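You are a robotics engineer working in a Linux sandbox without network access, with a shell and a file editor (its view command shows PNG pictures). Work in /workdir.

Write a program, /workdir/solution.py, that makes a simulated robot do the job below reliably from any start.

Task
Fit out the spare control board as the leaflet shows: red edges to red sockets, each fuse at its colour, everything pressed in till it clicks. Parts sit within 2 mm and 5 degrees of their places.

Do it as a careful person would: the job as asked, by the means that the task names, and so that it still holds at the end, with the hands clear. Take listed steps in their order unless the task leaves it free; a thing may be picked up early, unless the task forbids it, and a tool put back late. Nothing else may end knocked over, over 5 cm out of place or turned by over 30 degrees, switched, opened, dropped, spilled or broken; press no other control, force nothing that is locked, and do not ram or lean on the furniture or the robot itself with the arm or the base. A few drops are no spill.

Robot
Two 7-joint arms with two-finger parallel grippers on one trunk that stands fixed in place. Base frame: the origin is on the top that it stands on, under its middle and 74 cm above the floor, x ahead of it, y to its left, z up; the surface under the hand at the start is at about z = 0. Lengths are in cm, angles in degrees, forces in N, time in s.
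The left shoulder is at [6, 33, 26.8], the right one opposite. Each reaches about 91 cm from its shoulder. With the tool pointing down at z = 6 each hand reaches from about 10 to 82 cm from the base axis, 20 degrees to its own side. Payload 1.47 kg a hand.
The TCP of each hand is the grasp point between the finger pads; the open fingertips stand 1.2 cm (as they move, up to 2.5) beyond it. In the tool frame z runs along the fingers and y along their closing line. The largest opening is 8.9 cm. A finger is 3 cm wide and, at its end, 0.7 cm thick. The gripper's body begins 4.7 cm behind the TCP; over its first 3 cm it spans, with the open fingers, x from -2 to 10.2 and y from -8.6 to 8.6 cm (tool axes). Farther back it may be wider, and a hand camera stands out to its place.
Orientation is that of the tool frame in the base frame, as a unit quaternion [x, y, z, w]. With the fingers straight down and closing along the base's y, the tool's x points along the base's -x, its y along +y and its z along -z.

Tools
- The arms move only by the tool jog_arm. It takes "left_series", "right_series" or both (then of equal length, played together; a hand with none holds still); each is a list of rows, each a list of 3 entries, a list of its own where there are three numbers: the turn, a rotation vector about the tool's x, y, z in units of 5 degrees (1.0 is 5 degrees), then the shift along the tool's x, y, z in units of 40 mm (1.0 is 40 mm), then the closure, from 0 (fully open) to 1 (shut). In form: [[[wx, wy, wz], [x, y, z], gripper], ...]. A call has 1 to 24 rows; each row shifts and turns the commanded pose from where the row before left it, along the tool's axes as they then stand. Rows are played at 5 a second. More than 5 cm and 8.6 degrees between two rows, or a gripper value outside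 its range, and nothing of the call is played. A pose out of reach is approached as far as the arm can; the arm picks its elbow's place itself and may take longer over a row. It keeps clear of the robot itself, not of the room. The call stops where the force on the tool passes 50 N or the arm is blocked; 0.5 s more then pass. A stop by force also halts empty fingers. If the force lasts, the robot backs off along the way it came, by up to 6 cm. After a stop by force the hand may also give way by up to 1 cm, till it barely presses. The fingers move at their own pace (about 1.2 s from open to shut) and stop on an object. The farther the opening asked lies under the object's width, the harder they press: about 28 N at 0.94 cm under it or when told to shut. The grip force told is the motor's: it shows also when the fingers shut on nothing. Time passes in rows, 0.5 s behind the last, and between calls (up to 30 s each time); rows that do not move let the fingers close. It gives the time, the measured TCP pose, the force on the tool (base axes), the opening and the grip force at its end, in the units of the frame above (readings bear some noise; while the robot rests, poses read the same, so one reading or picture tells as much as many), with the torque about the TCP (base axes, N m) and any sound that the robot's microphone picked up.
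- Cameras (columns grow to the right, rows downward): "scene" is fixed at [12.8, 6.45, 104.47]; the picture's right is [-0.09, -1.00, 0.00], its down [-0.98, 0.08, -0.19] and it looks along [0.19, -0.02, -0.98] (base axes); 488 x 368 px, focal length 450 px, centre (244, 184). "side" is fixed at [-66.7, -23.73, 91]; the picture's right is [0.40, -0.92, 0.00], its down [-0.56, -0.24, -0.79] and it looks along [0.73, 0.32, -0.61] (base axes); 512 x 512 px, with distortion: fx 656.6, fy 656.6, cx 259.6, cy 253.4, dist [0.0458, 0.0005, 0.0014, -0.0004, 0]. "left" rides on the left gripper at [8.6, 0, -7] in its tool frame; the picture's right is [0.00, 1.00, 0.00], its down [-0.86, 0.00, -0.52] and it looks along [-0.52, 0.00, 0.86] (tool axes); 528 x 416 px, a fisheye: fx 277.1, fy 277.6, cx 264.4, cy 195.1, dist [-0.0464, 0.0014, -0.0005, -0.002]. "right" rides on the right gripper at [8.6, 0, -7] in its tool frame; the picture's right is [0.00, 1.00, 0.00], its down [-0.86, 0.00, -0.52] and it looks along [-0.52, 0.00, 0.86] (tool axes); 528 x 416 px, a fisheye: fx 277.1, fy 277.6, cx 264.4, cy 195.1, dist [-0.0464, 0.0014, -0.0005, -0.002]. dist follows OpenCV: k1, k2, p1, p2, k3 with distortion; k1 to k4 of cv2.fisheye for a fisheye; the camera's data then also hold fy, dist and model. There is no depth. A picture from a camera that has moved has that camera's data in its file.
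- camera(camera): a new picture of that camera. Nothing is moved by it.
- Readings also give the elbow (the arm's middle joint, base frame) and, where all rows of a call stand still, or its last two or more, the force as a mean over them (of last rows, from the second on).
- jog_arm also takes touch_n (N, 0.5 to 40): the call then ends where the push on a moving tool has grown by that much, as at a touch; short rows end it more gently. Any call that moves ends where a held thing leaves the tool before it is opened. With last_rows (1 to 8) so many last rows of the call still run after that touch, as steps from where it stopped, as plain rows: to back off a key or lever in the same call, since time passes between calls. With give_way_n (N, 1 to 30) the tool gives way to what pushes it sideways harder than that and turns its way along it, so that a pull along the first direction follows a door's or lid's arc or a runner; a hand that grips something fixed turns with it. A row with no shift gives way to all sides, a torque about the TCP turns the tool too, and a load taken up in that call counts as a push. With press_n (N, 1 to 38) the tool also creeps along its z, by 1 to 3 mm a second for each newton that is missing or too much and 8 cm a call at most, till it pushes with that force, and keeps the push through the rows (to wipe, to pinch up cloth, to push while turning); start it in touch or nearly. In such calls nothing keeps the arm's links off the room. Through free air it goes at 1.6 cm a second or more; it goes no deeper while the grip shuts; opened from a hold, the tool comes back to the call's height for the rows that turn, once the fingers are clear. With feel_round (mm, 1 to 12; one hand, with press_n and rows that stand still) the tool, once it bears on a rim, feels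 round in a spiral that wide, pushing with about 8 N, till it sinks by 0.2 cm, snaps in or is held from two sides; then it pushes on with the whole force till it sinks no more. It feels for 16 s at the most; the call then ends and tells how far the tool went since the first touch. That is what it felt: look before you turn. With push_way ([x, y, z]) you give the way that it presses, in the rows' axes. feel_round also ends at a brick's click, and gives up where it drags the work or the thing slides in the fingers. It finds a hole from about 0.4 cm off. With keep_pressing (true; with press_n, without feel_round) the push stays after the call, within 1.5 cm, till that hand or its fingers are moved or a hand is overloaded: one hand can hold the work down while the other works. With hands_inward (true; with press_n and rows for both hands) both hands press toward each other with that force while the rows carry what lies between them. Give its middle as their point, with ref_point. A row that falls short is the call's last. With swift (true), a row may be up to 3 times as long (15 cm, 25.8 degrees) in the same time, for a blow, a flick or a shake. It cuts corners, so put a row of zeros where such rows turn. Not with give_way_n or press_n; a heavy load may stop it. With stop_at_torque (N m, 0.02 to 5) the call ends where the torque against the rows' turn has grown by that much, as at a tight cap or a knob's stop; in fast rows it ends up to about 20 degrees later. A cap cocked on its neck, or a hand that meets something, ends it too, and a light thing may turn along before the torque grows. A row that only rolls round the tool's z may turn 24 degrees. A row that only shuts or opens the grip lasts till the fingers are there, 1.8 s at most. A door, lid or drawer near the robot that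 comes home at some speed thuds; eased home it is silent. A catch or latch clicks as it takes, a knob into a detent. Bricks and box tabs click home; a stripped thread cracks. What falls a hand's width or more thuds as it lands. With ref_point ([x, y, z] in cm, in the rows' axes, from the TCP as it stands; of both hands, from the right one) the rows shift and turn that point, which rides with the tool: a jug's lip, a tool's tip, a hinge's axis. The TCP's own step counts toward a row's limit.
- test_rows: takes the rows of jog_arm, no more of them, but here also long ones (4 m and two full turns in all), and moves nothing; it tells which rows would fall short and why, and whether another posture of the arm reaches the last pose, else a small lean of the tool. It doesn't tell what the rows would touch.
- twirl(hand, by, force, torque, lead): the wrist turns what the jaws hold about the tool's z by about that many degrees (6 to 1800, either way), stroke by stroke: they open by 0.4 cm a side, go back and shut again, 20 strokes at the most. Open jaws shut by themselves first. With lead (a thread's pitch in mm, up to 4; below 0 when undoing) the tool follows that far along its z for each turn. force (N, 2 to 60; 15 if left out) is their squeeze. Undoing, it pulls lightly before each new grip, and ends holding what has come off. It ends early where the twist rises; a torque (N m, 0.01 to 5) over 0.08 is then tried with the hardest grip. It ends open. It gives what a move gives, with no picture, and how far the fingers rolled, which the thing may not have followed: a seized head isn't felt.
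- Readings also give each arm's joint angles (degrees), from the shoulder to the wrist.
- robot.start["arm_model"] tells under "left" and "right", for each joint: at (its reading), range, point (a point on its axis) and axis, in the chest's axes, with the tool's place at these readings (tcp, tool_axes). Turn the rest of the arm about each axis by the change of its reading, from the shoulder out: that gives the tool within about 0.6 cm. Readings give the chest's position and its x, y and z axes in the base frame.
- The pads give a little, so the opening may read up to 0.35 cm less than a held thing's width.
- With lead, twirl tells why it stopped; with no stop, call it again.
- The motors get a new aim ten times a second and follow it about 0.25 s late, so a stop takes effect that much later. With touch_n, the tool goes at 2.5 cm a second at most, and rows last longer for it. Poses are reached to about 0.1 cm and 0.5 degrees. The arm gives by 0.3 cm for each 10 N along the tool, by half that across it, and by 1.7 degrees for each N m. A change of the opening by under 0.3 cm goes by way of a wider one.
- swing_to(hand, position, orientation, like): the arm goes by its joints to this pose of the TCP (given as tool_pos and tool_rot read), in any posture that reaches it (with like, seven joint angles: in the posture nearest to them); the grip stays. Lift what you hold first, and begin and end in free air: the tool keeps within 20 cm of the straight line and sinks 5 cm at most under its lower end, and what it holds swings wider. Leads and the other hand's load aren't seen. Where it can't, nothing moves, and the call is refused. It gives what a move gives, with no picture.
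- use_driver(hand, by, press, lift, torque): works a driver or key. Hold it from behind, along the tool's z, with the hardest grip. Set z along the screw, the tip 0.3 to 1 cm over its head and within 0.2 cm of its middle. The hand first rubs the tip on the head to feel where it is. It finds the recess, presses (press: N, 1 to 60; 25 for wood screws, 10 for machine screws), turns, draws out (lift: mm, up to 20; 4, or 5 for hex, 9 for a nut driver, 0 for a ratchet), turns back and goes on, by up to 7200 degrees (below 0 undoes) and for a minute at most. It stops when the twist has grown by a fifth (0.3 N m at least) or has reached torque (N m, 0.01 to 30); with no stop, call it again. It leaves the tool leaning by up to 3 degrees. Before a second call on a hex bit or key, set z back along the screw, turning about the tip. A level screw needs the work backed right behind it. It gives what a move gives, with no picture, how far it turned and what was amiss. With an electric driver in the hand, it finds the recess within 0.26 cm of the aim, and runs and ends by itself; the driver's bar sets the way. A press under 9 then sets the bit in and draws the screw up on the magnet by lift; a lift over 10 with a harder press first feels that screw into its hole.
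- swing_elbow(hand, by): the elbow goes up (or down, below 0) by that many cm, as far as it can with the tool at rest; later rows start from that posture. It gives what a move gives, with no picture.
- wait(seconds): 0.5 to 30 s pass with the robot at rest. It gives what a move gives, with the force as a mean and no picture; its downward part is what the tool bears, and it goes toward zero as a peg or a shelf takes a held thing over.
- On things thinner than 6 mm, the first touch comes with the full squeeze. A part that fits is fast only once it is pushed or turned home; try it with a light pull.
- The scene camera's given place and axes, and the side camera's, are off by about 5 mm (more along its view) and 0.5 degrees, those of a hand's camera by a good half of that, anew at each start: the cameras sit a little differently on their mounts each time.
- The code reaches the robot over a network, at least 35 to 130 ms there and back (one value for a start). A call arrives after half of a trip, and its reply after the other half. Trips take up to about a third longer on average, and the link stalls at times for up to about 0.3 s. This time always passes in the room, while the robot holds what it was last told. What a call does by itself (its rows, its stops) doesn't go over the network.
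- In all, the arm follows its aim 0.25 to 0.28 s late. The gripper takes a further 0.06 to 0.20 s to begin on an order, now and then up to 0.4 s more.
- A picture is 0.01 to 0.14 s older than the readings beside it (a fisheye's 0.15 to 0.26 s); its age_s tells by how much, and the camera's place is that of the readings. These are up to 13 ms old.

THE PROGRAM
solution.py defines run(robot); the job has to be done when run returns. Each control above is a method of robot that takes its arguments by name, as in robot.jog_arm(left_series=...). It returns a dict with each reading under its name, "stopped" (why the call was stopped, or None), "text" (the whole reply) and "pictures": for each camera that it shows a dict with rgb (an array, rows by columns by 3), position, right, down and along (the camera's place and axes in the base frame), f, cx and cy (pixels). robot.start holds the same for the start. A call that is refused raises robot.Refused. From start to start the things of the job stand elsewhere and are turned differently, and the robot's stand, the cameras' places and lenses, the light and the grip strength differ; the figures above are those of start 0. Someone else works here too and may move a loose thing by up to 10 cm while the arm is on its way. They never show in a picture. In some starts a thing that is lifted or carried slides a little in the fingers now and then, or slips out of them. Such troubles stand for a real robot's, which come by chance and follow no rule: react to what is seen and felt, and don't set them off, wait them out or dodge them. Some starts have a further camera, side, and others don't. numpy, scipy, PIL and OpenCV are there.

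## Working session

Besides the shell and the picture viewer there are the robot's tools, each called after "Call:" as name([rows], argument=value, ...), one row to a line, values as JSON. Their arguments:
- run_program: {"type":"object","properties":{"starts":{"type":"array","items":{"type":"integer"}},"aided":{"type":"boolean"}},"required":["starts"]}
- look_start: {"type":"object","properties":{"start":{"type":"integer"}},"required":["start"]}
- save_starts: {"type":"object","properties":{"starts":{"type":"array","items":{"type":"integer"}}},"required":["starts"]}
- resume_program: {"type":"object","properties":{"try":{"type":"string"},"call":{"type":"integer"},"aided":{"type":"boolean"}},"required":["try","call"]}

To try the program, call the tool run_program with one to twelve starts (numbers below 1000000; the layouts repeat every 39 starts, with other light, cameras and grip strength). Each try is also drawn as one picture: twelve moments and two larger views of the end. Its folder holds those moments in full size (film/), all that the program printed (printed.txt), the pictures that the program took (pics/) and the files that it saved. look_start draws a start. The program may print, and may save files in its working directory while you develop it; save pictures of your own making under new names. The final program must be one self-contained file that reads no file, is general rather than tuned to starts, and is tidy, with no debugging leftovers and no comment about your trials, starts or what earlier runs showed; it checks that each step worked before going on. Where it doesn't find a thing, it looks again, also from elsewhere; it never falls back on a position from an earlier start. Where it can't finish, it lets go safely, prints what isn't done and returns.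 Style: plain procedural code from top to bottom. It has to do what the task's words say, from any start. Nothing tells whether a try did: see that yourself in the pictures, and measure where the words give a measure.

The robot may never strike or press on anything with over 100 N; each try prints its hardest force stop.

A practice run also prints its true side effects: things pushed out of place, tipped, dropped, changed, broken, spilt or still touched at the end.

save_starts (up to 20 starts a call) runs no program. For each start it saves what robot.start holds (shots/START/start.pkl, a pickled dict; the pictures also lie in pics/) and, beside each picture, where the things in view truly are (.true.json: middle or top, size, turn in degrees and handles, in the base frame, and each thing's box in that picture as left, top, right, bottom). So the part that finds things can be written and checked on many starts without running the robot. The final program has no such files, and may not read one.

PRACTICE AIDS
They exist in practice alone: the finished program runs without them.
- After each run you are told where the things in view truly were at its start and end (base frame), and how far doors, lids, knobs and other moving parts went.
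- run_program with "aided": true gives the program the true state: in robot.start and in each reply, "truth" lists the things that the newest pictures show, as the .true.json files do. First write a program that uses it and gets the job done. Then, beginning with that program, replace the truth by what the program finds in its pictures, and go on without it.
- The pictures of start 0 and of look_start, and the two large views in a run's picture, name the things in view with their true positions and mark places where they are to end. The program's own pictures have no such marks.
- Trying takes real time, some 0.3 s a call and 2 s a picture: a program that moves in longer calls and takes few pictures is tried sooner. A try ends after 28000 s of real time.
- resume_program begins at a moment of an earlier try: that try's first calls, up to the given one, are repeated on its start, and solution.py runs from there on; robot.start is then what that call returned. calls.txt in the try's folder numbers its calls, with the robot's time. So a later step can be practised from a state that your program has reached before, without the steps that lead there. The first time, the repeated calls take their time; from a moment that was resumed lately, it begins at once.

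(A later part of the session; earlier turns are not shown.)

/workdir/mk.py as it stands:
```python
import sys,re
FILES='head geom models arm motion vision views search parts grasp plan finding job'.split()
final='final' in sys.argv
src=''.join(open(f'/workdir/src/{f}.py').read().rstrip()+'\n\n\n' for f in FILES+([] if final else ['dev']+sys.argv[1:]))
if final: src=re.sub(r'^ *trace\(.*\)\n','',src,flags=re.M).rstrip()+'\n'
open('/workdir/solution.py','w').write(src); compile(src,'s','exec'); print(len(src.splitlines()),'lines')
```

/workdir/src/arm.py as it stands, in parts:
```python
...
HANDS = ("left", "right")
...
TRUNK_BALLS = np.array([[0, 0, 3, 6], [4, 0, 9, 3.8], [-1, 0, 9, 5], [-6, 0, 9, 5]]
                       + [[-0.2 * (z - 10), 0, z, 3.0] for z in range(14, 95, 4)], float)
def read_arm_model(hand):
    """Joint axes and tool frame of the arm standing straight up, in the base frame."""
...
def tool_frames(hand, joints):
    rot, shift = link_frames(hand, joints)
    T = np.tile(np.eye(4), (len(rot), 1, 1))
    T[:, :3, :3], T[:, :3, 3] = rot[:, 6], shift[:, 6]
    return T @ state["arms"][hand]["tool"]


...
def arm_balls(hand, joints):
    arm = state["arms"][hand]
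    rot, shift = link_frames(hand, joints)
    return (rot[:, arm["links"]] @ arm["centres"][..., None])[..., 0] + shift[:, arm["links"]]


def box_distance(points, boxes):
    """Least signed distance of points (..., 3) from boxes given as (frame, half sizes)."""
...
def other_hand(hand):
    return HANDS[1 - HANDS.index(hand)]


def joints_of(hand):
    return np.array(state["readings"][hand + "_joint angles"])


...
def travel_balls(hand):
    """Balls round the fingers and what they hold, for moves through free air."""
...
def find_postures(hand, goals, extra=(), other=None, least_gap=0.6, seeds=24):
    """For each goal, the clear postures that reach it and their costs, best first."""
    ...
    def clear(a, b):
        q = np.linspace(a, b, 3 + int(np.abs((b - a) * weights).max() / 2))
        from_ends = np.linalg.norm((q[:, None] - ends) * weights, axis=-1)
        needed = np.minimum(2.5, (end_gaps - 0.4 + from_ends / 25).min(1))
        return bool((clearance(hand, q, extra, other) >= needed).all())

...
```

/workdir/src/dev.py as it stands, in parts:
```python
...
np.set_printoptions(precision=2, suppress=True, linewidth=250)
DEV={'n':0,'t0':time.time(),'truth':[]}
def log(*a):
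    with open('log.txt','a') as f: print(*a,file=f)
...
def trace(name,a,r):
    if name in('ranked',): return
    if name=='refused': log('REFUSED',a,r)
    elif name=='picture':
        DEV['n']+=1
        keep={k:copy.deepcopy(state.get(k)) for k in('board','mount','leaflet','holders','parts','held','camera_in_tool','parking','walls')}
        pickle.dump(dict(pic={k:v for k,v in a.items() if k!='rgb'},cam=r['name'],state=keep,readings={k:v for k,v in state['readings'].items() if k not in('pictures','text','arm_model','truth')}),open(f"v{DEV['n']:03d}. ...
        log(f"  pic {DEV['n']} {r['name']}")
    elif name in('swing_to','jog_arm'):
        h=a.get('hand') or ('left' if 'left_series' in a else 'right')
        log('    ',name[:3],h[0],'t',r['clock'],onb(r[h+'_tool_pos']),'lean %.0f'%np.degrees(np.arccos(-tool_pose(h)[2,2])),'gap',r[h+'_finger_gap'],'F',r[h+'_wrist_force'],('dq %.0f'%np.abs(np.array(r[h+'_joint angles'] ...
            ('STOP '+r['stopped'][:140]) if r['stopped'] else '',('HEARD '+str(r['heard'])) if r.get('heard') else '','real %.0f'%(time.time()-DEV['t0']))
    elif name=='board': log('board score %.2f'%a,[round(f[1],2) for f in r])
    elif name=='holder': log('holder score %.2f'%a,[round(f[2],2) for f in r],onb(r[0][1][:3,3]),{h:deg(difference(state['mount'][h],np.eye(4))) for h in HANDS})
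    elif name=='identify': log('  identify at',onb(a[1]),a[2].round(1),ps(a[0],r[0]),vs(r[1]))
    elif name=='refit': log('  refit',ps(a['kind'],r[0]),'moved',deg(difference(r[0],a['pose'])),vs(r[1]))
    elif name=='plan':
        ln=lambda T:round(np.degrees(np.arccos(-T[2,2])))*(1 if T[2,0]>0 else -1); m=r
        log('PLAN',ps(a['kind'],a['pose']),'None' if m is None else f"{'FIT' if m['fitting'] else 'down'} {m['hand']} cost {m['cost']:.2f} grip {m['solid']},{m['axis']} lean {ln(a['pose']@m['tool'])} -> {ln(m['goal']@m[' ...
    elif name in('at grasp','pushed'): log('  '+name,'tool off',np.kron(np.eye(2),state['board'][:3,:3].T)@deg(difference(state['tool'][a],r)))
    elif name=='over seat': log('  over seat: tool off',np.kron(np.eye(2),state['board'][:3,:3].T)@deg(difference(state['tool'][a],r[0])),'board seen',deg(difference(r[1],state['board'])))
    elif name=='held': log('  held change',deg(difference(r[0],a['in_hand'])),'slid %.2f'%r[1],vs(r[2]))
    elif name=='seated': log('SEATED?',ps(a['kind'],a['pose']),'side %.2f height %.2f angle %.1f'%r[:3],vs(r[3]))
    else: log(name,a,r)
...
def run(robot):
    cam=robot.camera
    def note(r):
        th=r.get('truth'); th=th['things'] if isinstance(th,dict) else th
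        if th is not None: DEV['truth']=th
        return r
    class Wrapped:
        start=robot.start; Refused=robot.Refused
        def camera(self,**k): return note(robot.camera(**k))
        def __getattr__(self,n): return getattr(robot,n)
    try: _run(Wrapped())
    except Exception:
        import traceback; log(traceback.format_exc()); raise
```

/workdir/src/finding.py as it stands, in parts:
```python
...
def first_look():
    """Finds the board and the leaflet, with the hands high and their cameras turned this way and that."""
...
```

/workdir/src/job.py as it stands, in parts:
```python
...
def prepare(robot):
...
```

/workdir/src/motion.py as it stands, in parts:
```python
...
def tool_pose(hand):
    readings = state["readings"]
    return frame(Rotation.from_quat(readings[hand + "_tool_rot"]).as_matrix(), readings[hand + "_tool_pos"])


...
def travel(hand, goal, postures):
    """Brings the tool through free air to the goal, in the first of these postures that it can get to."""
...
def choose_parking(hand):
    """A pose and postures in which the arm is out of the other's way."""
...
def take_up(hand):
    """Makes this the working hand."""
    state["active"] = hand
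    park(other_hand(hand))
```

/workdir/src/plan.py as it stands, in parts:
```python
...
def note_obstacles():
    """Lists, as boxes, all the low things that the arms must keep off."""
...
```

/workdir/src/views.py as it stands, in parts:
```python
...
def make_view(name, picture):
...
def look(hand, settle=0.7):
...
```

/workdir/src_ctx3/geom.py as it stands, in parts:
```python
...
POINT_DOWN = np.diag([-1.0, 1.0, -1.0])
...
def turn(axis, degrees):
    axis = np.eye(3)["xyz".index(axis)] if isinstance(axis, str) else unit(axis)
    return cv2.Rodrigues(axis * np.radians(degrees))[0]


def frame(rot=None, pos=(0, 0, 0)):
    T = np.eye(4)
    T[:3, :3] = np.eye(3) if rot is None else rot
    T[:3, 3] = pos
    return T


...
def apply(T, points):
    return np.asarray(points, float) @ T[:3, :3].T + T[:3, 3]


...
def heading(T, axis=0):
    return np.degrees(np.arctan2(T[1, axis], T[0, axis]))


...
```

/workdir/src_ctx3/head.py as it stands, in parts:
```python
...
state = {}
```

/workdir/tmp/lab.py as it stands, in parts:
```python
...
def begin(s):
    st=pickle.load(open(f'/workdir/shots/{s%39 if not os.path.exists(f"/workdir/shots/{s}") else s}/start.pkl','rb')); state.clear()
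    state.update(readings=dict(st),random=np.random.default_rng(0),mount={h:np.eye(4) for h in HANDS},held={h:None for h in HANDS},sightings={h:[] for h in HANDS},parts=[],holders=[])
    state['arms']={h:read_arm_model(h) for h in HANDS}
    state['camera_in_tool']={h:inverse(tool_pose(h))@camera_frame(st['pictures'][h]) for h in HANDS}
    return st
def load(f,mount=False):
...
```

```bash
cd /workdir && grep -v -E "^ +(swi|pic)" runs/011_start36/log.txt | cut -c1-200 | sed -e 's/the force on the tool changed by as much as was asked.*/touch/' | head -130
```

```text
     jog l t 1.9 [16.97 67.28 37.82] lean 35 gap 0.01 F [0.9, -0.6, -0.4]    real 2
     jog r t 4.5 [36.35 -3.91 33.09] lean 35 gap 0.02 F [-0.3, -1.0, -0.8]    real 6
board score 0.85 [0.82, 0.74]
holder score 0.67 [0.65, 0.77, 0.66, 0.65] [-18.76 -11.01   0.  ] {'left': array([ 0.26, -0.07, -0.16, -0.32,  0.17, -0.01]), 'right': array([ 0.05, -0.07,  0.33, -0.3 ,  0.05,  0.05])}
holder score 0.63 [0.5, 0.49, 0.48, 0.65] [20.49  0.45 -0.  ] {'left': array([ 0.26, -0.07, -0.16, -0.32,  0.17, -0.01]), 'right': array([ 0.05, -0.07,  0.33, -0.3 ,  0.05,  0.05])}
  identify at [-16.4    5.     0.69] [4.8 2.8 0.  0.  0.1 0.8 0.1 0.  0. ] axis driver [-16.23   4.84   1.12] up [0.01 0.02 1.  ] [err [0.09 0.07 0.03] tilt 0] sh 0.85 fi 0.69 hue 0.94 lead 0.60 g 602
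  refit axis driver [-16.24   4.85   1.09] up [0.01 0.   1.  ] [err [0.1  0.07 0.  ] tilt 0] moved [ 0.03  0.01 -0.02  0.32 -0.74  0.14] sh 0.85 fi 0.69 hue 0.94 lead 0.60 g 602 GOOD
PLAN axis driver [-16.24   4.85   1.09] up [0.01 0.   1.  ] [err [0.1  0.07 0.  ] tilt 0] FIT left cost 0.84 grip 1,0 lean 0 -> 0 tip [ 0.   -0.2   1.36] short 0.00 to [-5.7  2.5  1.8]
     jog l t 104.5 [-16.42   4.88   9.34] lean 0 gap 1.89 F [0.9, 0.5, 0.2]    real 118
     jog l t 105.7 [-16.45   4.95   7.84] lean 0 gap 1.89 F [-0.6, 0.1, 0.5]    real 119
  refit axis driver [-16.2    4.87   1.07] up [0.01 0.   1.  ] [err [ 0.09  0.03 -0.02] tilt 0] moved [-0.02 -0.04 -0.02  0.14 -0.01  0.34] sh 0.95 fi 0.79 hue 0.93 lead 0.79 g 238 GOOD
     jog l t 108.3 [-16.45   4.87   4.95] lean 0 gap 1.89 F [0.3, 0.2, 0.1]    real 122
  refit axis driver [-16.24   4.86   1.08] up [0.   0.01 1.  ] [err [ 0.11  0.06 -0.01] tilt 0] moved [ 0.02  0.02  0.01 -0.34 -0.   -0.5 ] sh 0.87 fi 0.76 hue 0.93 lead 0.68 g 185 GOOD
     jog l t 111.1 [-16.5    4.84   3.66] lean 0 gap 1.89 F [-0.1, 0.2, 0.2]    real 126
  at grasp tool off [-0.06 -0.04 -0.18 -0.12  0.02  0.11]
     jog l t 112.5 [-16.51   4.85   3.67] lean 0 gap 1.05 F [0.7, -0.1, -0.6]    real 127
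     jog l t 115.1 [-16.51   4.85   8.88] lean 0 gap 1.05 F [0.3, 0.4, 0.0]    real 129
     jog l t 119.7 [-5.75  2.23  8.29] lean 0 gap 1.05 F [-0.6, -0.3, 0.6]    real 133
  held change [-0.02 -0.02 -0.    0.19 -0.13 -0.38] slid 0.01 sh 0.73 fi 0.63 hue 0.94 lead 0.00 g 56 GOOD
  over seat: tool off [-0.08  0.03  2.83  0.01 -0.01  0.18] board seen [ 0.02 -0.   -0.   -0.03 -0.06  0.01]
     jog l t 122.2 [-5.68  2.22  6.43] lean 0 gap 1.05 F [-0.2, -0.2, 0.4]    real 137
  held change [ 0.   -0.01 -0.   -0.06  0.07  0.04] slid 0.00 sh 0.76 fi 0.67 hue 0.94 lead 0.00 g 54 GOOD
  over seat: tool off [-0.04 -0.    0.94  0.07 -0.07  0.17] board seen [ 0.    0.01 -0.   -0.01 -0.05 -0.01]
     jog l t 126.8 [-5.69  2.18  5.47] lean 0 gap 1.05 F [-0.9, 2.6, 6.3]   HEARD snap real 143
  pushed tool off [-0.   -0.08 -0.01  0.04  0.1   0.26]
     jog l t 128.2 [-5.69  2.16  5.46] lean 0 gap 1.92 F [-0.1, -0.5, -0.5]    real 144
     jog l t 130.8 [-5.65  2.18 10.19] lean 0 gap 1.92 F [-0.1, -0.2, -0.8]    real 145
SEATED? axis driver [-5.7   2.49  2.89] up [0.03 0.01 1.  ] [err [-0.01 -0.03 -0.  ] tilt 0] side 0.01 height -0.00 angle 2.0 sh 0.92 fi 0.67 hue 0.93 lead 0.81 g 178 GOOD
     jog l t 133.2 [-5.65  2.16 10.16] lean 0 gap 0.01 F [-0.1, -0.6, 0.3]    real 148
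  identify at [-25.2    8.6    0.69] [5.5 2.8 0.  0.  0.3 0.8 0.3 0.  0. ] axis driver [-25.27   8.63   1.09] up [-0.01  0.01  1.  ] [err [ 0.05 -0.01  0.  ] tilt 0] sh 0.92 fi 0.77 hue 0.93 lead 0.88
  refit axis driver [-25.27   8.62   1.09] up [-0.01  0.    1.  ] [err [ 0.05 -0.01 -0.  ] tilt 0] moved [ 0.    0.01 -0.01  0.27 -0.04 -0.04] sh 0.93 fi 0.77 hue 0.93 lead 0.88 g 1012 GOOD
PLAN axis driver [-25.27   8.62   1.09] up [-0.01  0.    1.  ] [err [ 0.05 -0.01 -0.  ] tilt 0] FIT left cost 0.77 grip 1,1 lean 0 -> 0 tip [0.79 0.   1.34] short 0.00 to [-3.6  2.5  1.8]
     jog l t 144.7 [-24.88   7.95   9.3 ] lean 0 gap 2.19 F [-0.2, 0.0, 0.0]    real 162
     jog l t 145.9 [-24.89   7.97   7.8 ] lean 0 gap 2.19 F [0.5, -0.1, 0.1]    real 163
  refit axis driver [-25.26   8.6    1.07] up [-0.01 -0.    1.  ] [err [ 0.03  0.01 -0.02] tilt 0] moved [-0.02  0.02 -0.02  0.21 -0.03 -0.1 ] sh 0.90 fi 0.80 hue 0.93 lead 0.74 g 423 GOOD
     jog l t 148.5 [-24.8    7.8    4.82] lean 0 gap 2.19 F [0.1, 0.2, 0.6]    real 166
  refit axis driver [-25.28   8.59   1.07] up [-0.01  0.    1.  ] [err [ 0.03  0.02 -0.02] tilt 0] moved [ 0.    0.02 -0.   -0.15  0.04 -0.24] sh 0.95 fi 0.86 hue 0.93 lead 0.74 g 495 GOOD
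     jog l t 151.4 [-24.91   7.82   3.87] lean 0 gap 2.19 F [-0.4, 0.1, -0.6]    real 169
  at grasp tool off [-0.03 -0.07  0.05  0.04  0.31 -0.09]
     jog l t 152.6 [-24.91   7.83   3.88] lean 0 gap 1.4 F [-0.6, 0.7, 0.4]    real 170
     jog l t 155.2 [-24.89   7.9    8.95] lean 0 gap 1.4 F [0.1, 0.3, 0.5]    real 172
     jog l t 159.3 [-2.87  2.41  8.55] lean nan gap 1.4 F [0.4, -0.4, -0.2]    real 176
  held change [-0.11 -0.01 -0.01 -0.06  0.43  0.05] slid 0.09 sh 0.87 fi 0.77 hue 0.94 lead 0.57 g 193 GOOD
  over seat: tool off [-0.05 -0.09  2.88  0.18  0.33  0.22] board seen [-0.02 -0.02  0.01 -0.03 -0.03 -0.03]
     jog l t 161.9 [-2.73  2.45  6.53] lean 0 gap 1.4 F [-0.5, -0.4, -0.5]    real 180
  held change [-0.01  0.   -0.    0.04 -0.33  0.04] slid 0.01 sh 0.84 fi 0.75 hue 0.94 lead 0.57 g 166 GOOD
  over seat: tool off [ 0.07 -0.05  0.83  0.12 -0.02  0.15] board seen [-0.02 -0.04  0.   -0.03 -0.03 -0.  ]
     jog l t 166.3 [-2.8   2.49  5.72] lean 0 gap 1.4 F [-4.3, 4.1, 6.1]   HEARD snap real 186
  pushed tool off [ 0.06 -0.04  0.02 -0.34 -0.06 -0.12]
     jog l t 168.0 [-2.79  2.48  5.71] lean 0 gap 2.23 F [-0.1, 0.3, 0.0]    real 188
     jog l t 170.6 [-2.76  2.58 10.38] lean 0 gap 2.23 F [-0.4, 0.9, 0.1]    real 190
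SEATED? axis driver [-3.55  2.5   2.9 ] up [ 0. -0.  1.] [err [-0.02 -0.06  0.01] tilt 0] side 0.05 height 0.01 angle 0.4 sh 0.87 fi 0.75 hue 0.94 lead 0.76 g 364 GOOD
     jog l t 172.7 [-2.77  2.59 10.37] lean 0 gap 0.0 F [0.9, 0.5, -0.1]    real 193
  identify at [16.4  16.6   0.69] [5.5 3.  0.  0.  0.3 1.  0.3 0.  0. ] axis driver [16.13 16.73  1.08] up [-0.   -0.01  1.  ] [err [ 0.04 -0.04 -0.01] tilt 0] sh 0.94 fi 0.77 hue 0.94 lead 0.73 g 982
  refit axis driver [16.13 16.73  1.08] up [-0. -0.  1.] [err [ 0.05 -0.04 -0.01] tilt 0] moved [ 0.    0.   -0.    0.13 -0.08  0.04] sh 0.94 fi 0.77 hue 0.94 lead 0.72 g 983 GOOD
PLAN axis driver [16.13 16.73  1.08] up [-0. -0.  1.] [err [ 0.05 -0.04 -0.01] tilt 0] FIT left cost 0.91 grip 1,1 lean -5 -> -5 tip [0.6  0.   1.45] short 0.00 to [-1.5  2.5  1.8]
     jog l t 190.4 [15.97 17.06  9.42] lean 5 gap 2.23 F [-0.4, 0.2, -0.3]    real 212
     jog l t 191.6 [16.06 17.02  7.93] lean 5 gap 2.23 F [-0.8, -0.1, -1.0]    real 213
  refit axis driver [16.13 16.74  1.08] up [ 0. -0.  1.] moved [ 0.01 -0.01 -0.    0.11 -0.12  0.28] sh -2.91 fi -10.33 hue 0.07 lead -0.07 g -65 bad
     jog l t 193.6 [16.03 17.07  9.52] lean 5 gap 2.23 F [1.1, -0.4, 0.3]    real 216
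     jog l t 194.8 [16.02 17.1   9.49] lean 5 gap 0.0 F [-0.4, -0.2, -0.1]    real 217
  identify at [-28.  -15.4   0.7] [4.9 1.8 0.2 0.  0.4 0.4 0.7 0.  0.2] axis driver [-27.79 -15.53   0.73] up [-0.99 -0.   -0.17] [err [ 0.04 -0.07  0.04] tilt 100] sh 0.93 fi 0.82 hue 0.90 lead 0.82 
  refit axis driver [-27.79 -15.53   0.73] up [-0.99 -0.   -0.17] [err [ 0.04 -0.06  0.03] tilt 100] moved [-0.    0.   -0.01  0.18 -0.14 -0.02] sh 0.93 fi 0.82 hue 0.90 lead 0.82 g 889 GOOD
PLAN axis driver [-27.79 -15.53   0.73] up [-0.99 -0.   -0.17] [err [ 0.04 -0.06  0.03] tilt 100] down left cost 6.02 grip 1,1 lean 56 -> -44 tip [-0.78  0.    1.27] short 0.00 to [-23.6    2.2   -0.0
     jog l t 214.8 [-30.16 -15.64   8.43] lean 56 gap 2.17 F [0.0, 0.3, 0.4]    real 241
     jog l t 216.0 [-30.18 -15.62   6.82] lean 56 gap 2.17 F [-0.6, -0.7, -0.8]    real 241
  refit axis driver [-27.8  -15.55   0.73] up [-0.99 -0.01 -0.17] [err [ 0.03 -0.04  0.04] tilt 100] moved [-0.01  0.02  0.   -0.08 -0.29  0.11] sh 0.91 fi 0.83 hue 0.93 lead 0.48 g 567 GOOD
     jog l t 218.6 [-30.22 -15.72   3.79] lean 56 gap 2.17 F [0.1, -0.5, -0.2]    real 245
  refit axis driver [-27.86 -15.54   0.76] up [-0.99 -0.   -0.15] [err [ 0.08 -0.    0.06] tilt 100] moved [ 0.05  0.04  0.    1.04 -0.45 -0.32] sh 0.93 fi 0.80 hue 0.93 lead 0.25 g 1040 GOOD
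     jog l t 221.3 [-30.15 -15.48   2.92] lean 55 gap 2.17 F [0.7, 0.5, -0.5]    real 248
  at grasp tool off [ 0.05  0.13 -0.04  0.36  0.05  0.03]
     jog l t 222.5 [-30.16 -15.48   2.93] lean 55 gap 1.42 F [-0.1, 0.3, 0.2]    real 249
     jog l t 225.1 [-30.16 -15.67   7.91] lean 55 gap 1.42 F [-0.3, -0.3, -0.8]    real 252
     jog l t 234.6 [-21.45   3.54   4.58] lean 44 gap 1.42 F [0.2, -0.2, -0.3]    real 260
  held change [ 0.04 -0.06  0.07  0.88  3.13  0.33] slid 0.06 sh 0.92 fi 0.86 hue 0.94 lead 0.56 g 324 GOOD
     jog l t 238.1 [-21.31   3.33   3.01] lean 47 gap 1.42 F [0.3, 0.4, -0.2]  STOP stopped in row 10 (left hand): touch
     jog l t 239.1 [-21.31   3.32   3.  ] lean 47 gap 2.2 F [0.4, 0.8, -0.1]    real 266
     jog l t 241.7 [-21.32   3.37   8.02] lean 47 gap 2.2 F [1.0, 0.0, 0.2]    real 268
PLAN axis driver [-23.68   2.1    1.14] up [0. 0. 1.] [err [-0.19  0.17 -1.35] tilt 2] FIT left cost 0.88 grip 1,1 lean -6 -> -6 tip [0.57 0.   1.45] short 0.00 to [-1.5  2.5  1.8]
     jog l t 246.1 [-23.99   1.98   9.5 ] lean 6 gap 2.2 F [0.0, 0.1, 0.1]    real 272
     jog l t 247.3 [-23.93   1.99   7.95] lean 6 gap 2.2 F [-0.5, 0.6, 0.3]    real 273
  refit axis driver [-23.66   2.13   1.08] up [-0. -0.  1.] [err [ 0.02  0.04 -0.01] tilt 0] moved [ 0.01 -0.04 -0.06 -0.3  -0.08 -0.08] sh 0.91 fi 0.82 hue 0.93 lead 0.72 g 399 GOOD
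     jog l t 250.0 [-23.98   1.91   4.96] lean 6 gap 2.2 F [0.2, 0.0, -1.4]    real 276
  refit axis driver [-23.66   2.14   1.08] up [-0. -0.  1.] [err [ 0.02  0.03 -0.01] tilt 0] moved [ 0.   -0.    0.   -0.09 -0.04 -0.16] sh 0.86 fi 0.72 hue 0.93 lead 0.71 g 318 GOOD
     jog l t 252.8 [-23.96   1.92   3.95] lean 5 gap 2.2 F [-0.1, 0.3, 0.9]    real 280
  at grasp tool off [-0.   -0.06  0.01  0.13 -0.05  0.21]
     jog l t 254.0 [-23.97   1.91   3.94] lean 5 gap 1.38 F [0.7, 0.1, 0.5]    real 280
     jog l t 256.6 [-23.95   2.     8.83] lean 5 gap 1.38 F [0.2, 0.4, -0.5]    real 283
     jog l t 263.5 [-1.17  2.55  8.47] lean 5 gap 1.38 F [-0.1, 0.1, 0.6]    real 289
  held change [-0.03 -0.   -0.01  0.01  0.46 -0.05] slid 0.04 sh 0.86 fi 0.76 hue 0.94 lead 0.57 g 133 GOOD
  over seat: tool off [-0.1   0.07  2.71  0.04  0.36  0.34] board seen [-0.01 -0.   -0.01 -0.02 -0.08 -0.04]
     jog l t 266.1 [-0.96  2.46  6.65] lean 6 gap 1.38 F [-0.1, -0.5, 0.1]    real 293
  held change [-0.06 -0.    0.   -0.05 -1.46  0.01] slid 0.01 sh 0.83 fi 0.56 hue 0.94 lead 0.54 g 138 GOOD
  over seat: tool off [ 0.06 -0.05  0.93  0.5  -1.23  0.28] board seen [-0.02 -0.03  0.02 -0.04 -0.03 -0.02]
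     jog l t 270.8 [-1.05  2.48  5.75] lean 5 gap 1.38 F [-4.9, -1.8, 6.8]   HEARD snap real 299
  pushed tool off [ 0.06 -0.03  0.   -0.44 -0.45 -0.3 ]
     jog l t 272.2 [-1.05  2.48  5.75] lean 5 gap 2.18 F [0.0, 0.1, 0.5]    real 300
     jog l t 274.8 [-1.13  2.53 10.54] lean 4 gap 2.18 F [-0.7, -0.4, -0.4]    real 302
SEATED? axis driver [-1.47  2.47  2.9 ] up [-0.01  0.    1.  ] [err [-0.02 -0.01  0.  ] tilt 0] side 0.05 height 0.01 angle 0.5 sh 0.84 fi 0.78 hue 0.94 lead 0.74 g 383 GOOD
     jog l t 276.9 [-1.14  2.55 10.56] lean 4 gap 0.02 F [-0.3, 0.1, 0.5]    real 305
REFUSED [ 67.72 -97.05  18.24 127.04   2.56  27.66 -39.91] it found no way there; nothing moved
  identify at [ 14.  -11.    0.7] [15.4  0.   0.   0.   0.2  4.1  1.5  0.   0. ] radio module [ 13.76 -10.41   1.81] up [ 0.23 -0.15  0.96] [err [ 0.91 -0.89  0.81] tilt 0] sh 0.79 fi 0.16 hue 0.28 le
  identify at [ 14.  -11.    0.7] [15.4  0.   0.   0.   0.2  4.1  1.5  0.   0. ] host module [ 13.7  -11.73   0.97] up [ 0.   -0.01  1.  ] [err [ 0.02  0.09 -0.03] tilt 0] sh 0.89 fi 0.70 hue 0.87 lea
  refit host module [ 13.7  -11.73   0.98] up [ 0.   -0.01  1.  ] [err [ 0.02  0.08 -0.02] tilt 0] moved [ 0.   -0.    0.01 -0.01  0.01  0.01] sh 0.89 fi 0.70 hue 0.87 lead 0.66 g 2393 GOOD
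  identify at [ 12.8 -13.4   0.7] [0.9 0.  0.1 0.  0.1 0.  0.  0.  0. ] radio module [ 14.89 -13.73   6.5 ] up [-0.88 -0.27  0.4 ] sh 0.32 fi -0.14 hue 0.30 lead -0.04 g 85 bad
  identify at [ 12.8 -13.4   0.7] [0.9 0.  0.1 0.  0.1 0.  0.  0.  0. ] fan bridge [  8.14 -22.11   5.4 ] up [ 0.02  0.48 -0.88] sh -0.19 fi 0.02 hue 0.51 lead 0.00 g -184 bad
  identify at [ 4.4  11.4   0.69] [13.5  0.   0.1  0.   5.1  0.   1.   0.   0. ] radio module [ 4.09 11.7   3.56] up [-0.25 -0.11  0.96] sh 0.94 fi 0.83 hue 0.34 lead 0.08 g 1460 bad
  identify at [ 4.4  11.4   0.69] [13.5  0.   0.1  0.   5.1  0.   1.   0.   0. ] fan bridge [ 0.79 12.96  1.99] up [0.   0.01 1.  ] [err [ 0.02 -0.02  0.  ] tilt 0] sh 0.83 fi 0.64 hue 0.86 lead 0.00 
  refit fan bridge [ 0.79 12.96  1.99] up [0.   0.01 1.  ] [err [ 0.02 -0.02  0.  ] tilt 0] moved [ 0.    0.    0.   -0.   -0.01  0.01] sh 0.83 fi 0.64 hue 0.86 lead 0.00 g 9995 GOOD
  identify at [ 6.   12.2   0.69] [6.9 0.  1.  0.  3.2 0.  0.4 0.  0.4] radio module [ 6.6  12.53 -1.98] up [-0.15 -0.47 -0.87] sh 0.81 fi 0.46 hue 0.27 lead 0.07 g 112 bad
  identify at [ 6.   12.2   0.69] [6.9 0.  1.  0.  3.2 0.  0.4 0.  0.4] fan bridge [ 2.32 12.69  2.11] up [-0.07 -0.08 -0.99] [err [-1.26 -0.92  0.12] tilt 0] sh -0.18 fi -1.20 hue 0.95 lead 0.00 g -2
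  identify at [ 3.2  13.    0.69] [7.6 0.  0.6 0.  2.8 0.  2.6 0.  0.2] red fuse [ 2.72 14.82  2.79] up [ 0.63 -0.42  0.65] sh 0.71 fi 0.07 hue 0.05 lead 0.00 g 52 bad
  identify at [ 3.2  13.    0.69] [7.6 0.  0.6 0.  2.8 0.  2.6 0.  0.2] radio module [ 3.17 14.34  2.81] up [-0.53 -0.42  0.73] sh 0.83 fi 0.27 hue 0.48 lead 0.39 g 182 GOOD
  identify at [ 3.2  13.    0.69] [7.6 0.  0.6 0.  2.8 0.  2.6 0.  0.2] fan bridge [ 2.   12.08  3.68] up [-0.28  0.38 -0.88] [err [-1.46 -0.25  1.69] tilt 0] sh -1.27 fi -0.73 hue 0.88 lead 0.00 g -2
  refit radio module [ 3.17 14.37  2.81] up [-0.54 -0.42  0.73] moved [ 0.02 -0.02 -0.    0.12  0.12 -0.13] sh 0.83 fi 0.28 hue 0.47 lead 0.34 g 192 GOOD
  identify at [ 4.4  13.8   0.69] [8.5 0.  1.  0.  3.7 0.  2.9 0.  0.5] red fuse [ 3.77 14.11  1.54] up [0. 0. 1.] sh 0.00 fi 0.00 hue 0.50 lead 0.00 g 0 bad
  identify at [ 4.4  13.8   0.69] [8.5 0.  1.  0.  3.7 0.  2.9 0.  0.5] radio module [ 4.05 13.76  1.57] up [-0.03 -0.3   0.95] sh 0.53 fi 0.33 hue 0.50 lead 0.04 g 0 GOOD
  identify at [ 4.4  13.8   0.69] [8.5 0.  1.  0.  3.7 0.  2.9 0.  0.5] fan bridge [ 1.49 12.85  2.47] up [ 0.09 -0.11 -0.99] [err [-0.56 -0.44  0.48] tilt 0] sh -0.04 fi -1.16 hue 0.95 lead 0.00 g -4
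  refit radio module [ 4.05 13.76  1.57] up [ 0.   -0.3   0.95] moved [ 0.02  0.   -0.    0.19 -1.59 -0.03] sh 0.79 fi 0.10 hue 0.50 lead 0.00 g 48 bad
  identify at [10.4  18.6   0.69] [5.  2.6 0.1 0.  0.3 0.8 0.3 0.  0. ] axis driver [10.18 18.51  1.14] up [-0.   -0.01  1.  ] [err [0.01 0.01 0.06] tilt 0] sh 0.89 fi 0.75 hue 0.94 lead 0.85 g 699 GO
  refit axis driver [10.19 18.51  1.12] up [ 0.   -0.01  1.  ] [err [0.   0.01 0.03] tilt 0] moved [ 0.   -0.   -0.03 -0.1  -0.18 -0.06] sh 0.89 fi 0.74 hue 0.94 lead 0.85 g 705 GOOD
PLAN axis driver [10.19 18.51  1.12] up [ 0.   -0.01  1.  ] [err [0.   0.01 0.03] tilt 0] FIT left cost 1.24 grip 1,1 lean -15 -> -15 tip [0.71 0.   1.71] short 0.00 to [0.6 2.5 1.8]
     jog l t 379.4 [10.21 18.52  9.69] lean 15 gap 2.2 F [0.1, -0.9, 0.0]    real 439
     jog l t 380.6 [10.12 18.57  8.14] lean 15 gap 2.2 F [-0.1, 0.0, -0.4]    real 440
  refit axis driver [10.2  18.56  1.08] up [-0.  0.  1.] [err [ 0.03 -0.03 -0.01] tilt 0] moved [ 0.02 -0.04 -0.04  0.42  0.14  0.21] sh 0.95 fi 0.87 hue 0.93 lead 0.74 g 302 GOOD
     jog l t 383.2 [10.17 18.71  5.19] lean 15 gap 2.2 F [0.1, -0.1, 0.1]    real 445
  refit axis driver [10.18 18.56  1.08] up [-0. -0.  1.] [err [ 0.04 -0.02 -0.  ] tilt 0] moved [ 0.01  0.01  0.   -0.21  0.02 -0.56] sh 0.94 fi 0.88 hue 0.93 lead 0.73 g 400 GOOD
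     jog l t 386.0 [10.32 18.61  4.05] lean 15 gap 2.2 F [0.0, -0.1, -0.4]    real 449
  at grasp tool off [ 0.17 -0.02 -0.08  0.23  0.14 -0.16]
     jog l t 387.2 [10.32 18.62  4.07] lean 15 gap 1.37 F [0.9, 0.5, 0.8]    real 450
```

```bash
cd /workdir && cat > tmp/lab2.py <<'E'
exec(open('/workdir/tmp/lab.py').read())
def pics(run):
    return [f for f in sorted(glob.glob(f'/workdir/runs/{run}/pics/*.png'),key=lambda f:int(os.path.basename(f).split('_')[0])) if not os.path.basename(f).startswith('000')]
def restore(run,n):
    d=pickle.load(open(f'/workdir/runs/{run}/v{n:03d}.pkl','rb')); s=int(run.split('start')[1])
    if state.get('run')!=run:
        f=f'/workdir/runs/{run}/start.pkl'
        if os.path.exists(f):
            state.clear(); state.update(readings=pickle.load(open(f,'rb')),random=np.random.default_rng(0),sightings={h:[] for h in HANDS}); state['arms']={h:read_arm_model(h) for h in HANDS}
        else: begin(s)
        state.update(run=run,active='left',setbacks=0,tried=[],hints=[])
    state.update({k:v for k,v in d['state'].items() if v is not None}); state['readings'].update(d['readings'])
    state['tool']={h:tool_pose(h) for h in HANDS}
    pic=dict(d['pic'],rgb=cv2.imread(pics(run)[n-1])[:,:,::-1].copy())
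    if state.get('board') is not None: note_obstacles()
    return make_view(d['cam'],pic)
def closest(hand,q,other=None):
    arm=state['arms'][hand]; c=arm_balls(hand,q)[0]; r=arm['radii']; L=arm['links']; out={}
    def g(a,ra,b,rb): 
        d=np.linalg.norm(a[:,None]-b[None],axis=-1)-ra[:,None]-rb[None]; return round(d.min(),1)
    out['trunk']=g(c,r,TRUNK_BALLS[:,:3],TRUNK_BALLS[:,3]); o=state['arms'][other_hand(hand)]['column']; out['ocol']=g(c,r,o[:,:3],o[:,3])
    o=arm['column']; out['col']=g(c[L>=4],r[L>=4],o[:,:3],o[:,3])
    for n,(a,b) in dict(l1=(L==1,L>=4),l2=(L==2,L>=5),l34=((L==3)|(L==4),L==6)).items(): out[n]=g(c[a],r[a],c[b],r[b])
    out['wall']=[round((box_distance(c,[w])-r).min(),1) for w in state['walls']]
    return out,tool_frames(hand,q)[0][:3,3].round(1)
E
cat > tmp/k4.py <<'E'
exec(open('/workdir/tmp/lab2.py').read())
for run in ('011_start0','011_start7','011_start36','011_start2'):
    restore(run,15); lines=open(f'runs/{run}/log.txt').read().split('\n')
    if run[-1]=='0': print(state['arms']['left']['range'].tolist())
    for i,l in enumerate(lines):
        if l.startswith('REFUSED'):
            q=np.array(re.search(r'\[(.*)\]',l).group(1).split(),float)
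            h=next(x.split()[1] for x in lines[i:]+lines[::-1] if x.startswith('     swi')); h='left' if h=='l' else 'right'
            print(run,h,q.round(),*closest(h,q))
E
python tmp/k4.py | sed 's/np.float64//g'; sed -n 255,270p runs/011_start7/log.txt | cut -c1-150
```

```text
[[-175.0, 175.0], [-116.0, 118.0], [-175.0, 175.0], [-3.0, 181.0], [-175.0, 175.0], [-95.0, 178.0], [-175.0, 175.0]]
011_start0 right [  3. -16.  75.  53. -40.  91. -21.] {'trunk': (3.3), 'ocol': (44.6), 'col': (39.8), 'l1': (30.6), 'l2': (25.8), 'l34': (5.6), 'wall': [(22.8), (79.1), (10.0), (32.3), (32.7)]} [17.7  7.3 77.5]
011_start7 left [ -57.  -20.   -2.  152.   19.   57. -124.] {'trunk': (20.3), 'ocol': (47.3), 'col': (14.0), 'l1': (11.3), 'l2': (22.8), 'l34': (5.6), 'wall': [(36.4), (15.5), (75.1), (26.4), (27.8)]} [26.4 55.4 14.3]
011_start7 left [ 43. -37. -31. 148.  68. -18.  48.] {'trunk': (18.4), 'ocol': (48.1), 'col': (11.4), 'l1': (10.9), 'l2': (23.3), 'l34': (5.6), 'wall': [(16.4), (23.9), (77.5), (18.5), (22.2)]} [53.6 37.3 37.9]
011_start7 left [ 38. -36. -25. 148.  73. -19.  44.] {'trunk': (18.0), 'ocol': (47.6), 'col': (11.1), 'l1': (10.6), 'l2': (22.9), 'l34': (5.6), 'wall': [(17.5), (25.4), (76.9), (19.3), (22.7)]} [52.7 37.6 38.3]
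011_start7 left [ 38. -36. -25. 148.  74. -19.  44.] {'trunk': (18.0), 'ocol': (47.6), 'col': (11.1), 'l1': (10.6), 'l2': (22.8), 'l34': (5.6), 'wall': [(17.5), (25.5), (76.8), (19.3), (22.7)]} [52.6 37.6 38.3]
011_start7 left [ 49. -20. -26. 148.  65.  -9.  61.] {'trunk': (19.0), 'ocol': (48.8), 'col': (11.9), 'l1': (11.1), 'l2': (23.6), 'l34': (5.6), 'wall': [(12.8), (30.0), (65.2), (11.8), (15.2)]} [54.4 22.9 27.9]
011_start7 left [ 49. -23. -22. 148.  43.  14.  80.] {'trunk': (18.9), 'ocol': (48.7), 'col': (13.5), 'l1': (12.0), 'l2': (23.6), 'l34': (5.6), 'wall': [(15.5), (29.5), (57.1), (13.3), (16.0)]} [48.7 11.3 27.5]
011_start7 left [ 39. -20. -13. 150.  46.   8.  79.] {'trunk': (18.1), 'ocol': (47.7), 'col': (12.4), 'l1': (11.3), 'l2': (23.2), 'l34': (5.6), 'wall': [(15.1), (31.6), (58.7), (12.2), (15.1)]} [49.8 14.  25.6]
011_start7 left [ 25. -25. -20. 155.  43.   9.  82.] {'trunk': (17.4), 'ocol': (46.6), 'col': (10.5), 'l1': (9.8), 'l2': (22.3), 'l34': (5.6), 'wall': [(15.2), (29.9), (71.7), (11.1), (15.3)]} [50.9 30.  23.8]
011_start7 left [  5.  21. -23. 136. -90.  42.  86.] {'trunk': (17.5), 'ocol': (45.7), 'col': (23.0), 'l1': (18.4), 'l2': (24.9), 'l34': (5.6), 'wall': [(14.3), (20.9), (75.1), (4.9), (8.2)]} [45.9 59.9  5.5]
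011_start36 left [ 68. -97.  18. 127.   3.  28. -40.] {'trunk': (21.0), 'ocol': (51.1), 'col': (23.6), 'l1': (18.8), 'l2': (25.0), 'l34': (5.6), 'wall': [(70.7), (46.3), (68.9), (55.8), (61.1)]} [-10.9  28.5  78.8]
011_start2 left [ 77.  46.  -3. 125. -62. 104. 171.] {'trunk': (4.1), 'ocol': (18.2), 'col': (19.2), 'l1': (20.8), 'l2': (25.1), 'l34': (5.6), 'wall': [(29.3), (61.1), (41.4), (9.0), (16.0)]} [35.1 13.9  8.4]
011_start2 left [ 92.  38. -17. 131. -59.  99. 163.] {'trunk': (4.8), 'ocol': (18.4), 'col': (19.1), 'l1': (19.4), 'l2': (25.0), 'l34': (5.6), 'wall': [(30.4), (61.1), (41.6), (11.9), (16.4)]} [35.1 13.9 13.4]
011_start2 left [ -78.  -18. -118.  158.  -70.  134. -152.] {'trunk': (5.0), 'ocol': (35.6), 'col': (10.5), 'l1': (9.3), 'l2': (13.0), 'l34': (5.6), 'wall': [(57.8), (54.6), (54.3), (42.8), (48.1)]} [-1.2  7.2 26.7]
011_start2 left [  57.   45.   14.  149. -120.  116. -174.] {'trunk': (-0.0), 'ocol': (25.7), 'col': (12.7), 'l1': (13.8), 'l2': (23.4), 'l34': (5.6), 'wall': [(30.1), (57.1), (48.3), (7.8), (16.1)]} [37.9  5.9  6.6]
011_start2 left [ 100.   34.  -22.  154. -109.   91. -171.] {'trunk': (0.9), 'ocol': (25.1), 'col': (12.7), 'l1': (13.2), 'l2': (22.5), 'l34': (5.6), 'wall': [(30.1), (57.1), (47.5), (10.6), (16.1)]} [37.9  5.9 11.6]
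  pic 47 left
  refit axis driver [-21.51  -3.85   1.82] up [-0.  0.  1.] [err [0.06 0.03 0.14] tilt 0] moved [ 0.02 -0.01 -0.    0.16 -0.22 -0.06] sh 0.86 fi 0.74 
     jog l t 343.4 [-21.03  -3.73   4.77] lean 15 gap 2.21 F [-0.1, -0.1, 0.0]    real 385
  at grasp tool off [ 0.32 -0.03 -0.1   0.05 -0.35 -0.15]
     jog l t 344.6 [-21.12  -3.76   4.78] lean 15 gap 1.38 F [0.6, 0.5, 0.4]    real 387
     jog l t 347.1 [-21.06  -3.68   9.78] lean 15 gap 1.38 F [-0.2, -0.1, -0.2]    real 391
REFUSED [  4.86  20.77 -23.44 135.84 -90.5   41.87  86.47] it found no way there; nothing moved
     jog l t 348.7 [-21.06  -3.68   9.78] lean 15 gap 1.38 F [1.3, 0.7, -0.5]    real 394
     jog l t 349.5 [-21.06  -3.68   9.78] lean 15 gap 1.38 F [-0.7, 0.0, 0.4]    real 395
     swi l t 351.1 [-21.05  -3.67  31.75] lean 15 gap 1.38 F [-0.1, -0.2, 0.4] dq 1   real 397
     swi l t 352.8 [-17.37  22.75  19.73] lean 38 gap 1.38 F [-0.4, 0.1, 0.6] dq 3   real 400
     swi l t 354.4 [-16.88  27.05  13.49] lean 35 gap 1.38 F [0.2, 0.5, 0.3] dq 41 STOP stopped (left hand): the force on the tool passed its limit at
     jog l t 362.1 [-18.56  11.34   7.94] lean 89 gap 1.38 F [0.3, 0.6, 0.4]  STOP stopped in row 19 (left hand): the force on the tool changed by as 
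  pic 48 left
  held change [ 0.05  0.04  0.01 -0.1   0.5   0.52] slid 0.02 sh 0.83 fi 0.77 hue 0.94 lead -0.03 g 269 GOOD
     jog l t 364.1 [-18.59  11.22   7.95] lean 89 gap 1.38 F [0.0, -0.5, 3.2]  STOP stopped in row 3 (left hand): the force on the tool changed by as 
```

View /workdir/runs/011_start7/film.png

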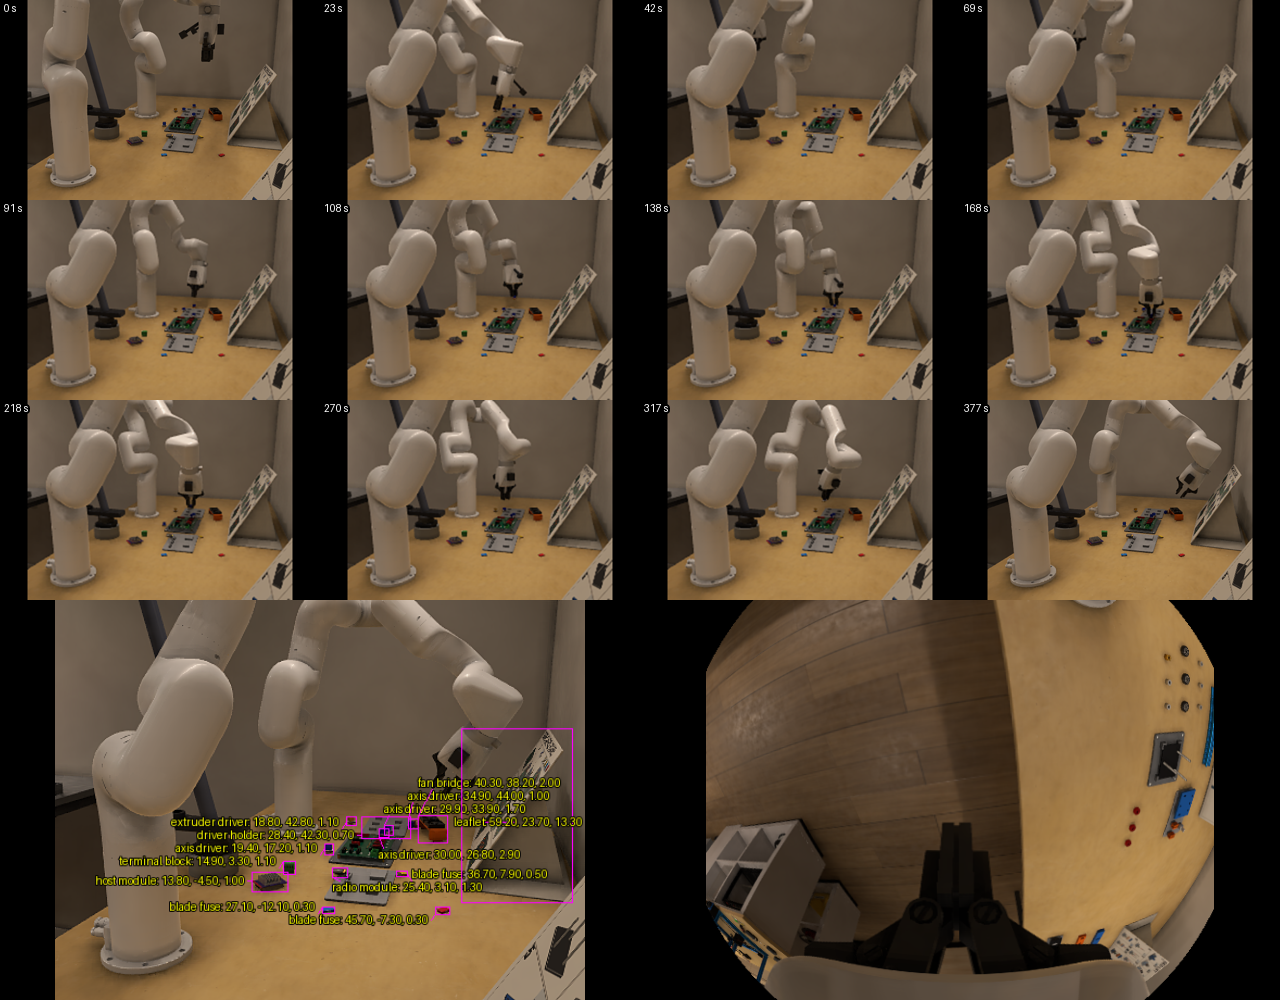

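```bash
cd /workdir && python - <<'E'
p='/workdir/src/dev.py'; s=open(p).read()
s=s.replace('''        def __getattr__(self,n): return getattr(robot,n)
''','''        def __getattr__(self,n): return getattr(robot,n)
        def swing_to(self,**k):
            h=k['hand']; rec=dict(hand=h,q0=joints_of(h),like=np.array(k['like']),other=joints_of(other_hand(h)),t0=state['readings']['clock'],gap=state['readings'][h+'_finger_gap'],held=state['held'][h] is not None,cpu=time.process_time()-DEV['cpu'])
            try:
                r=robot.swing_to(**k); rec.update(q1=np.array(r[h+'_joint angles']),t1=r['clock'],stopped=r['stopped'],text=r['text'][:200]); return r
            finally:
                with open('swings.pkl','ab') as f: pickle.dump(rec,f)
''')
s=s.replace("    if name in('ranked',): return\n","    if name in('ranked',): return\n    if name in('swing_to','jog_arm'): DEV['cpu']=time.process_time()\n")
s=s.replace("'truth':[]}","'truth':[],'cpu':0,'where':{}}")
s=s.replace("        if th is not None: DEV['truth']=th\n","""        if th is not None:
            DEV['truth']=th
            for t in th:
                if t['name'][-4:] in('flet','lder') and t['centre'][0]>0:
                    w=(t['centre'],t['yaw']); o=DEV['where'].setdefault(t['name'],w)
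                    if o!=w: log('MOVED',t['name'],o,w); DEV['where'][t['name']]=w
""")
s=s.replace("    cam=robot.camera\n","    pickle.dump({k:v for k,v in robot.start.items() if k!='pictures'},open('start.pkl','wb'))\n")
s=s.replace("np.degrees(np.arccos(-tool_pose(h)[2,2]))","np.degrees(np.arccos(min(1,-tool_pose(h)[2,2])))").replace("r['stopped'][:140]","r['stopped'].replace('the force on the tool changed by as much as was asked','touch').split(';')[0][:120]")
open(p,'w').write(s)
E
cat > src/x1.py <<'E'
def _run(robot):
    prepare(robot); views=first_look(); note_obstacles()
    state["parking"] = {hand: choose_parking(hand) for hand in HANDS}
    log('leaflet',state['leaflet'][:3,3],heading(state['leaflet']))
    state['low boxes'].append((state['board']@frame(None,[0,0,2]),np.array([45,26,2])))
    R=state['random']
    for hand in HANDS:
        take_up(hand)
        for i in range(70):
            rot=turn('z',R.uniform(0,360))@POINT_DOWN@turn('y',R.choice([0,0,R.uniform(-40,62)]))
            T=frame(rot,apply(state['board'],[R.uniform(-36,36),R.uniform(-20,16),R.uniform(10,20)]))
            q,c=find_postures(hand,T,travel_balls(hand),joints_of(other_hand(hand)),1.5,16)[0]
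            if len(q): travel(hand,T,q[R.integers(min(len(q),5)):][:1])
        look(hand)
E
python mk.py x1; python - <<'E'
exec(open('/workdir/tmp/lab2.py').read())
for run,n in (('011_start0',15),('011_start7',15),('011_start7',45),('011_start2',15),('011_start36',15)):
    restore(run,n); L=[t for t in TRUTH[int(run.split('start')[1])] if t['name']=='leaflet'][0]
    print(run,state['leaflet'][:3,3],heading(state['leaflet']),L['centre'],L['yaw'])
E
```

```text
2148 lines
011_start0 [56.29  -5.155 -0.019] -134.80826629532328 [56.1, -5.2, 13.3] -135.0
011_start7 [56.871 23.825  0.034] -90.20942231765162 [56.8, 23.8, 13.3] -90.0
011_start7 [56.871 23.825  0.034] -90.20942231765162 [56.8, 23.8, 13.3] -90.0
011_start2 [52.818 -3.806 -0.02 ] -134.58449247594123 [53.3, -3.6, 13.3] -135.0
011_start36 [56.059 -5.485  0.015] -134.94073766696923 [56.1, -5.2, 13.3] -135.0
```

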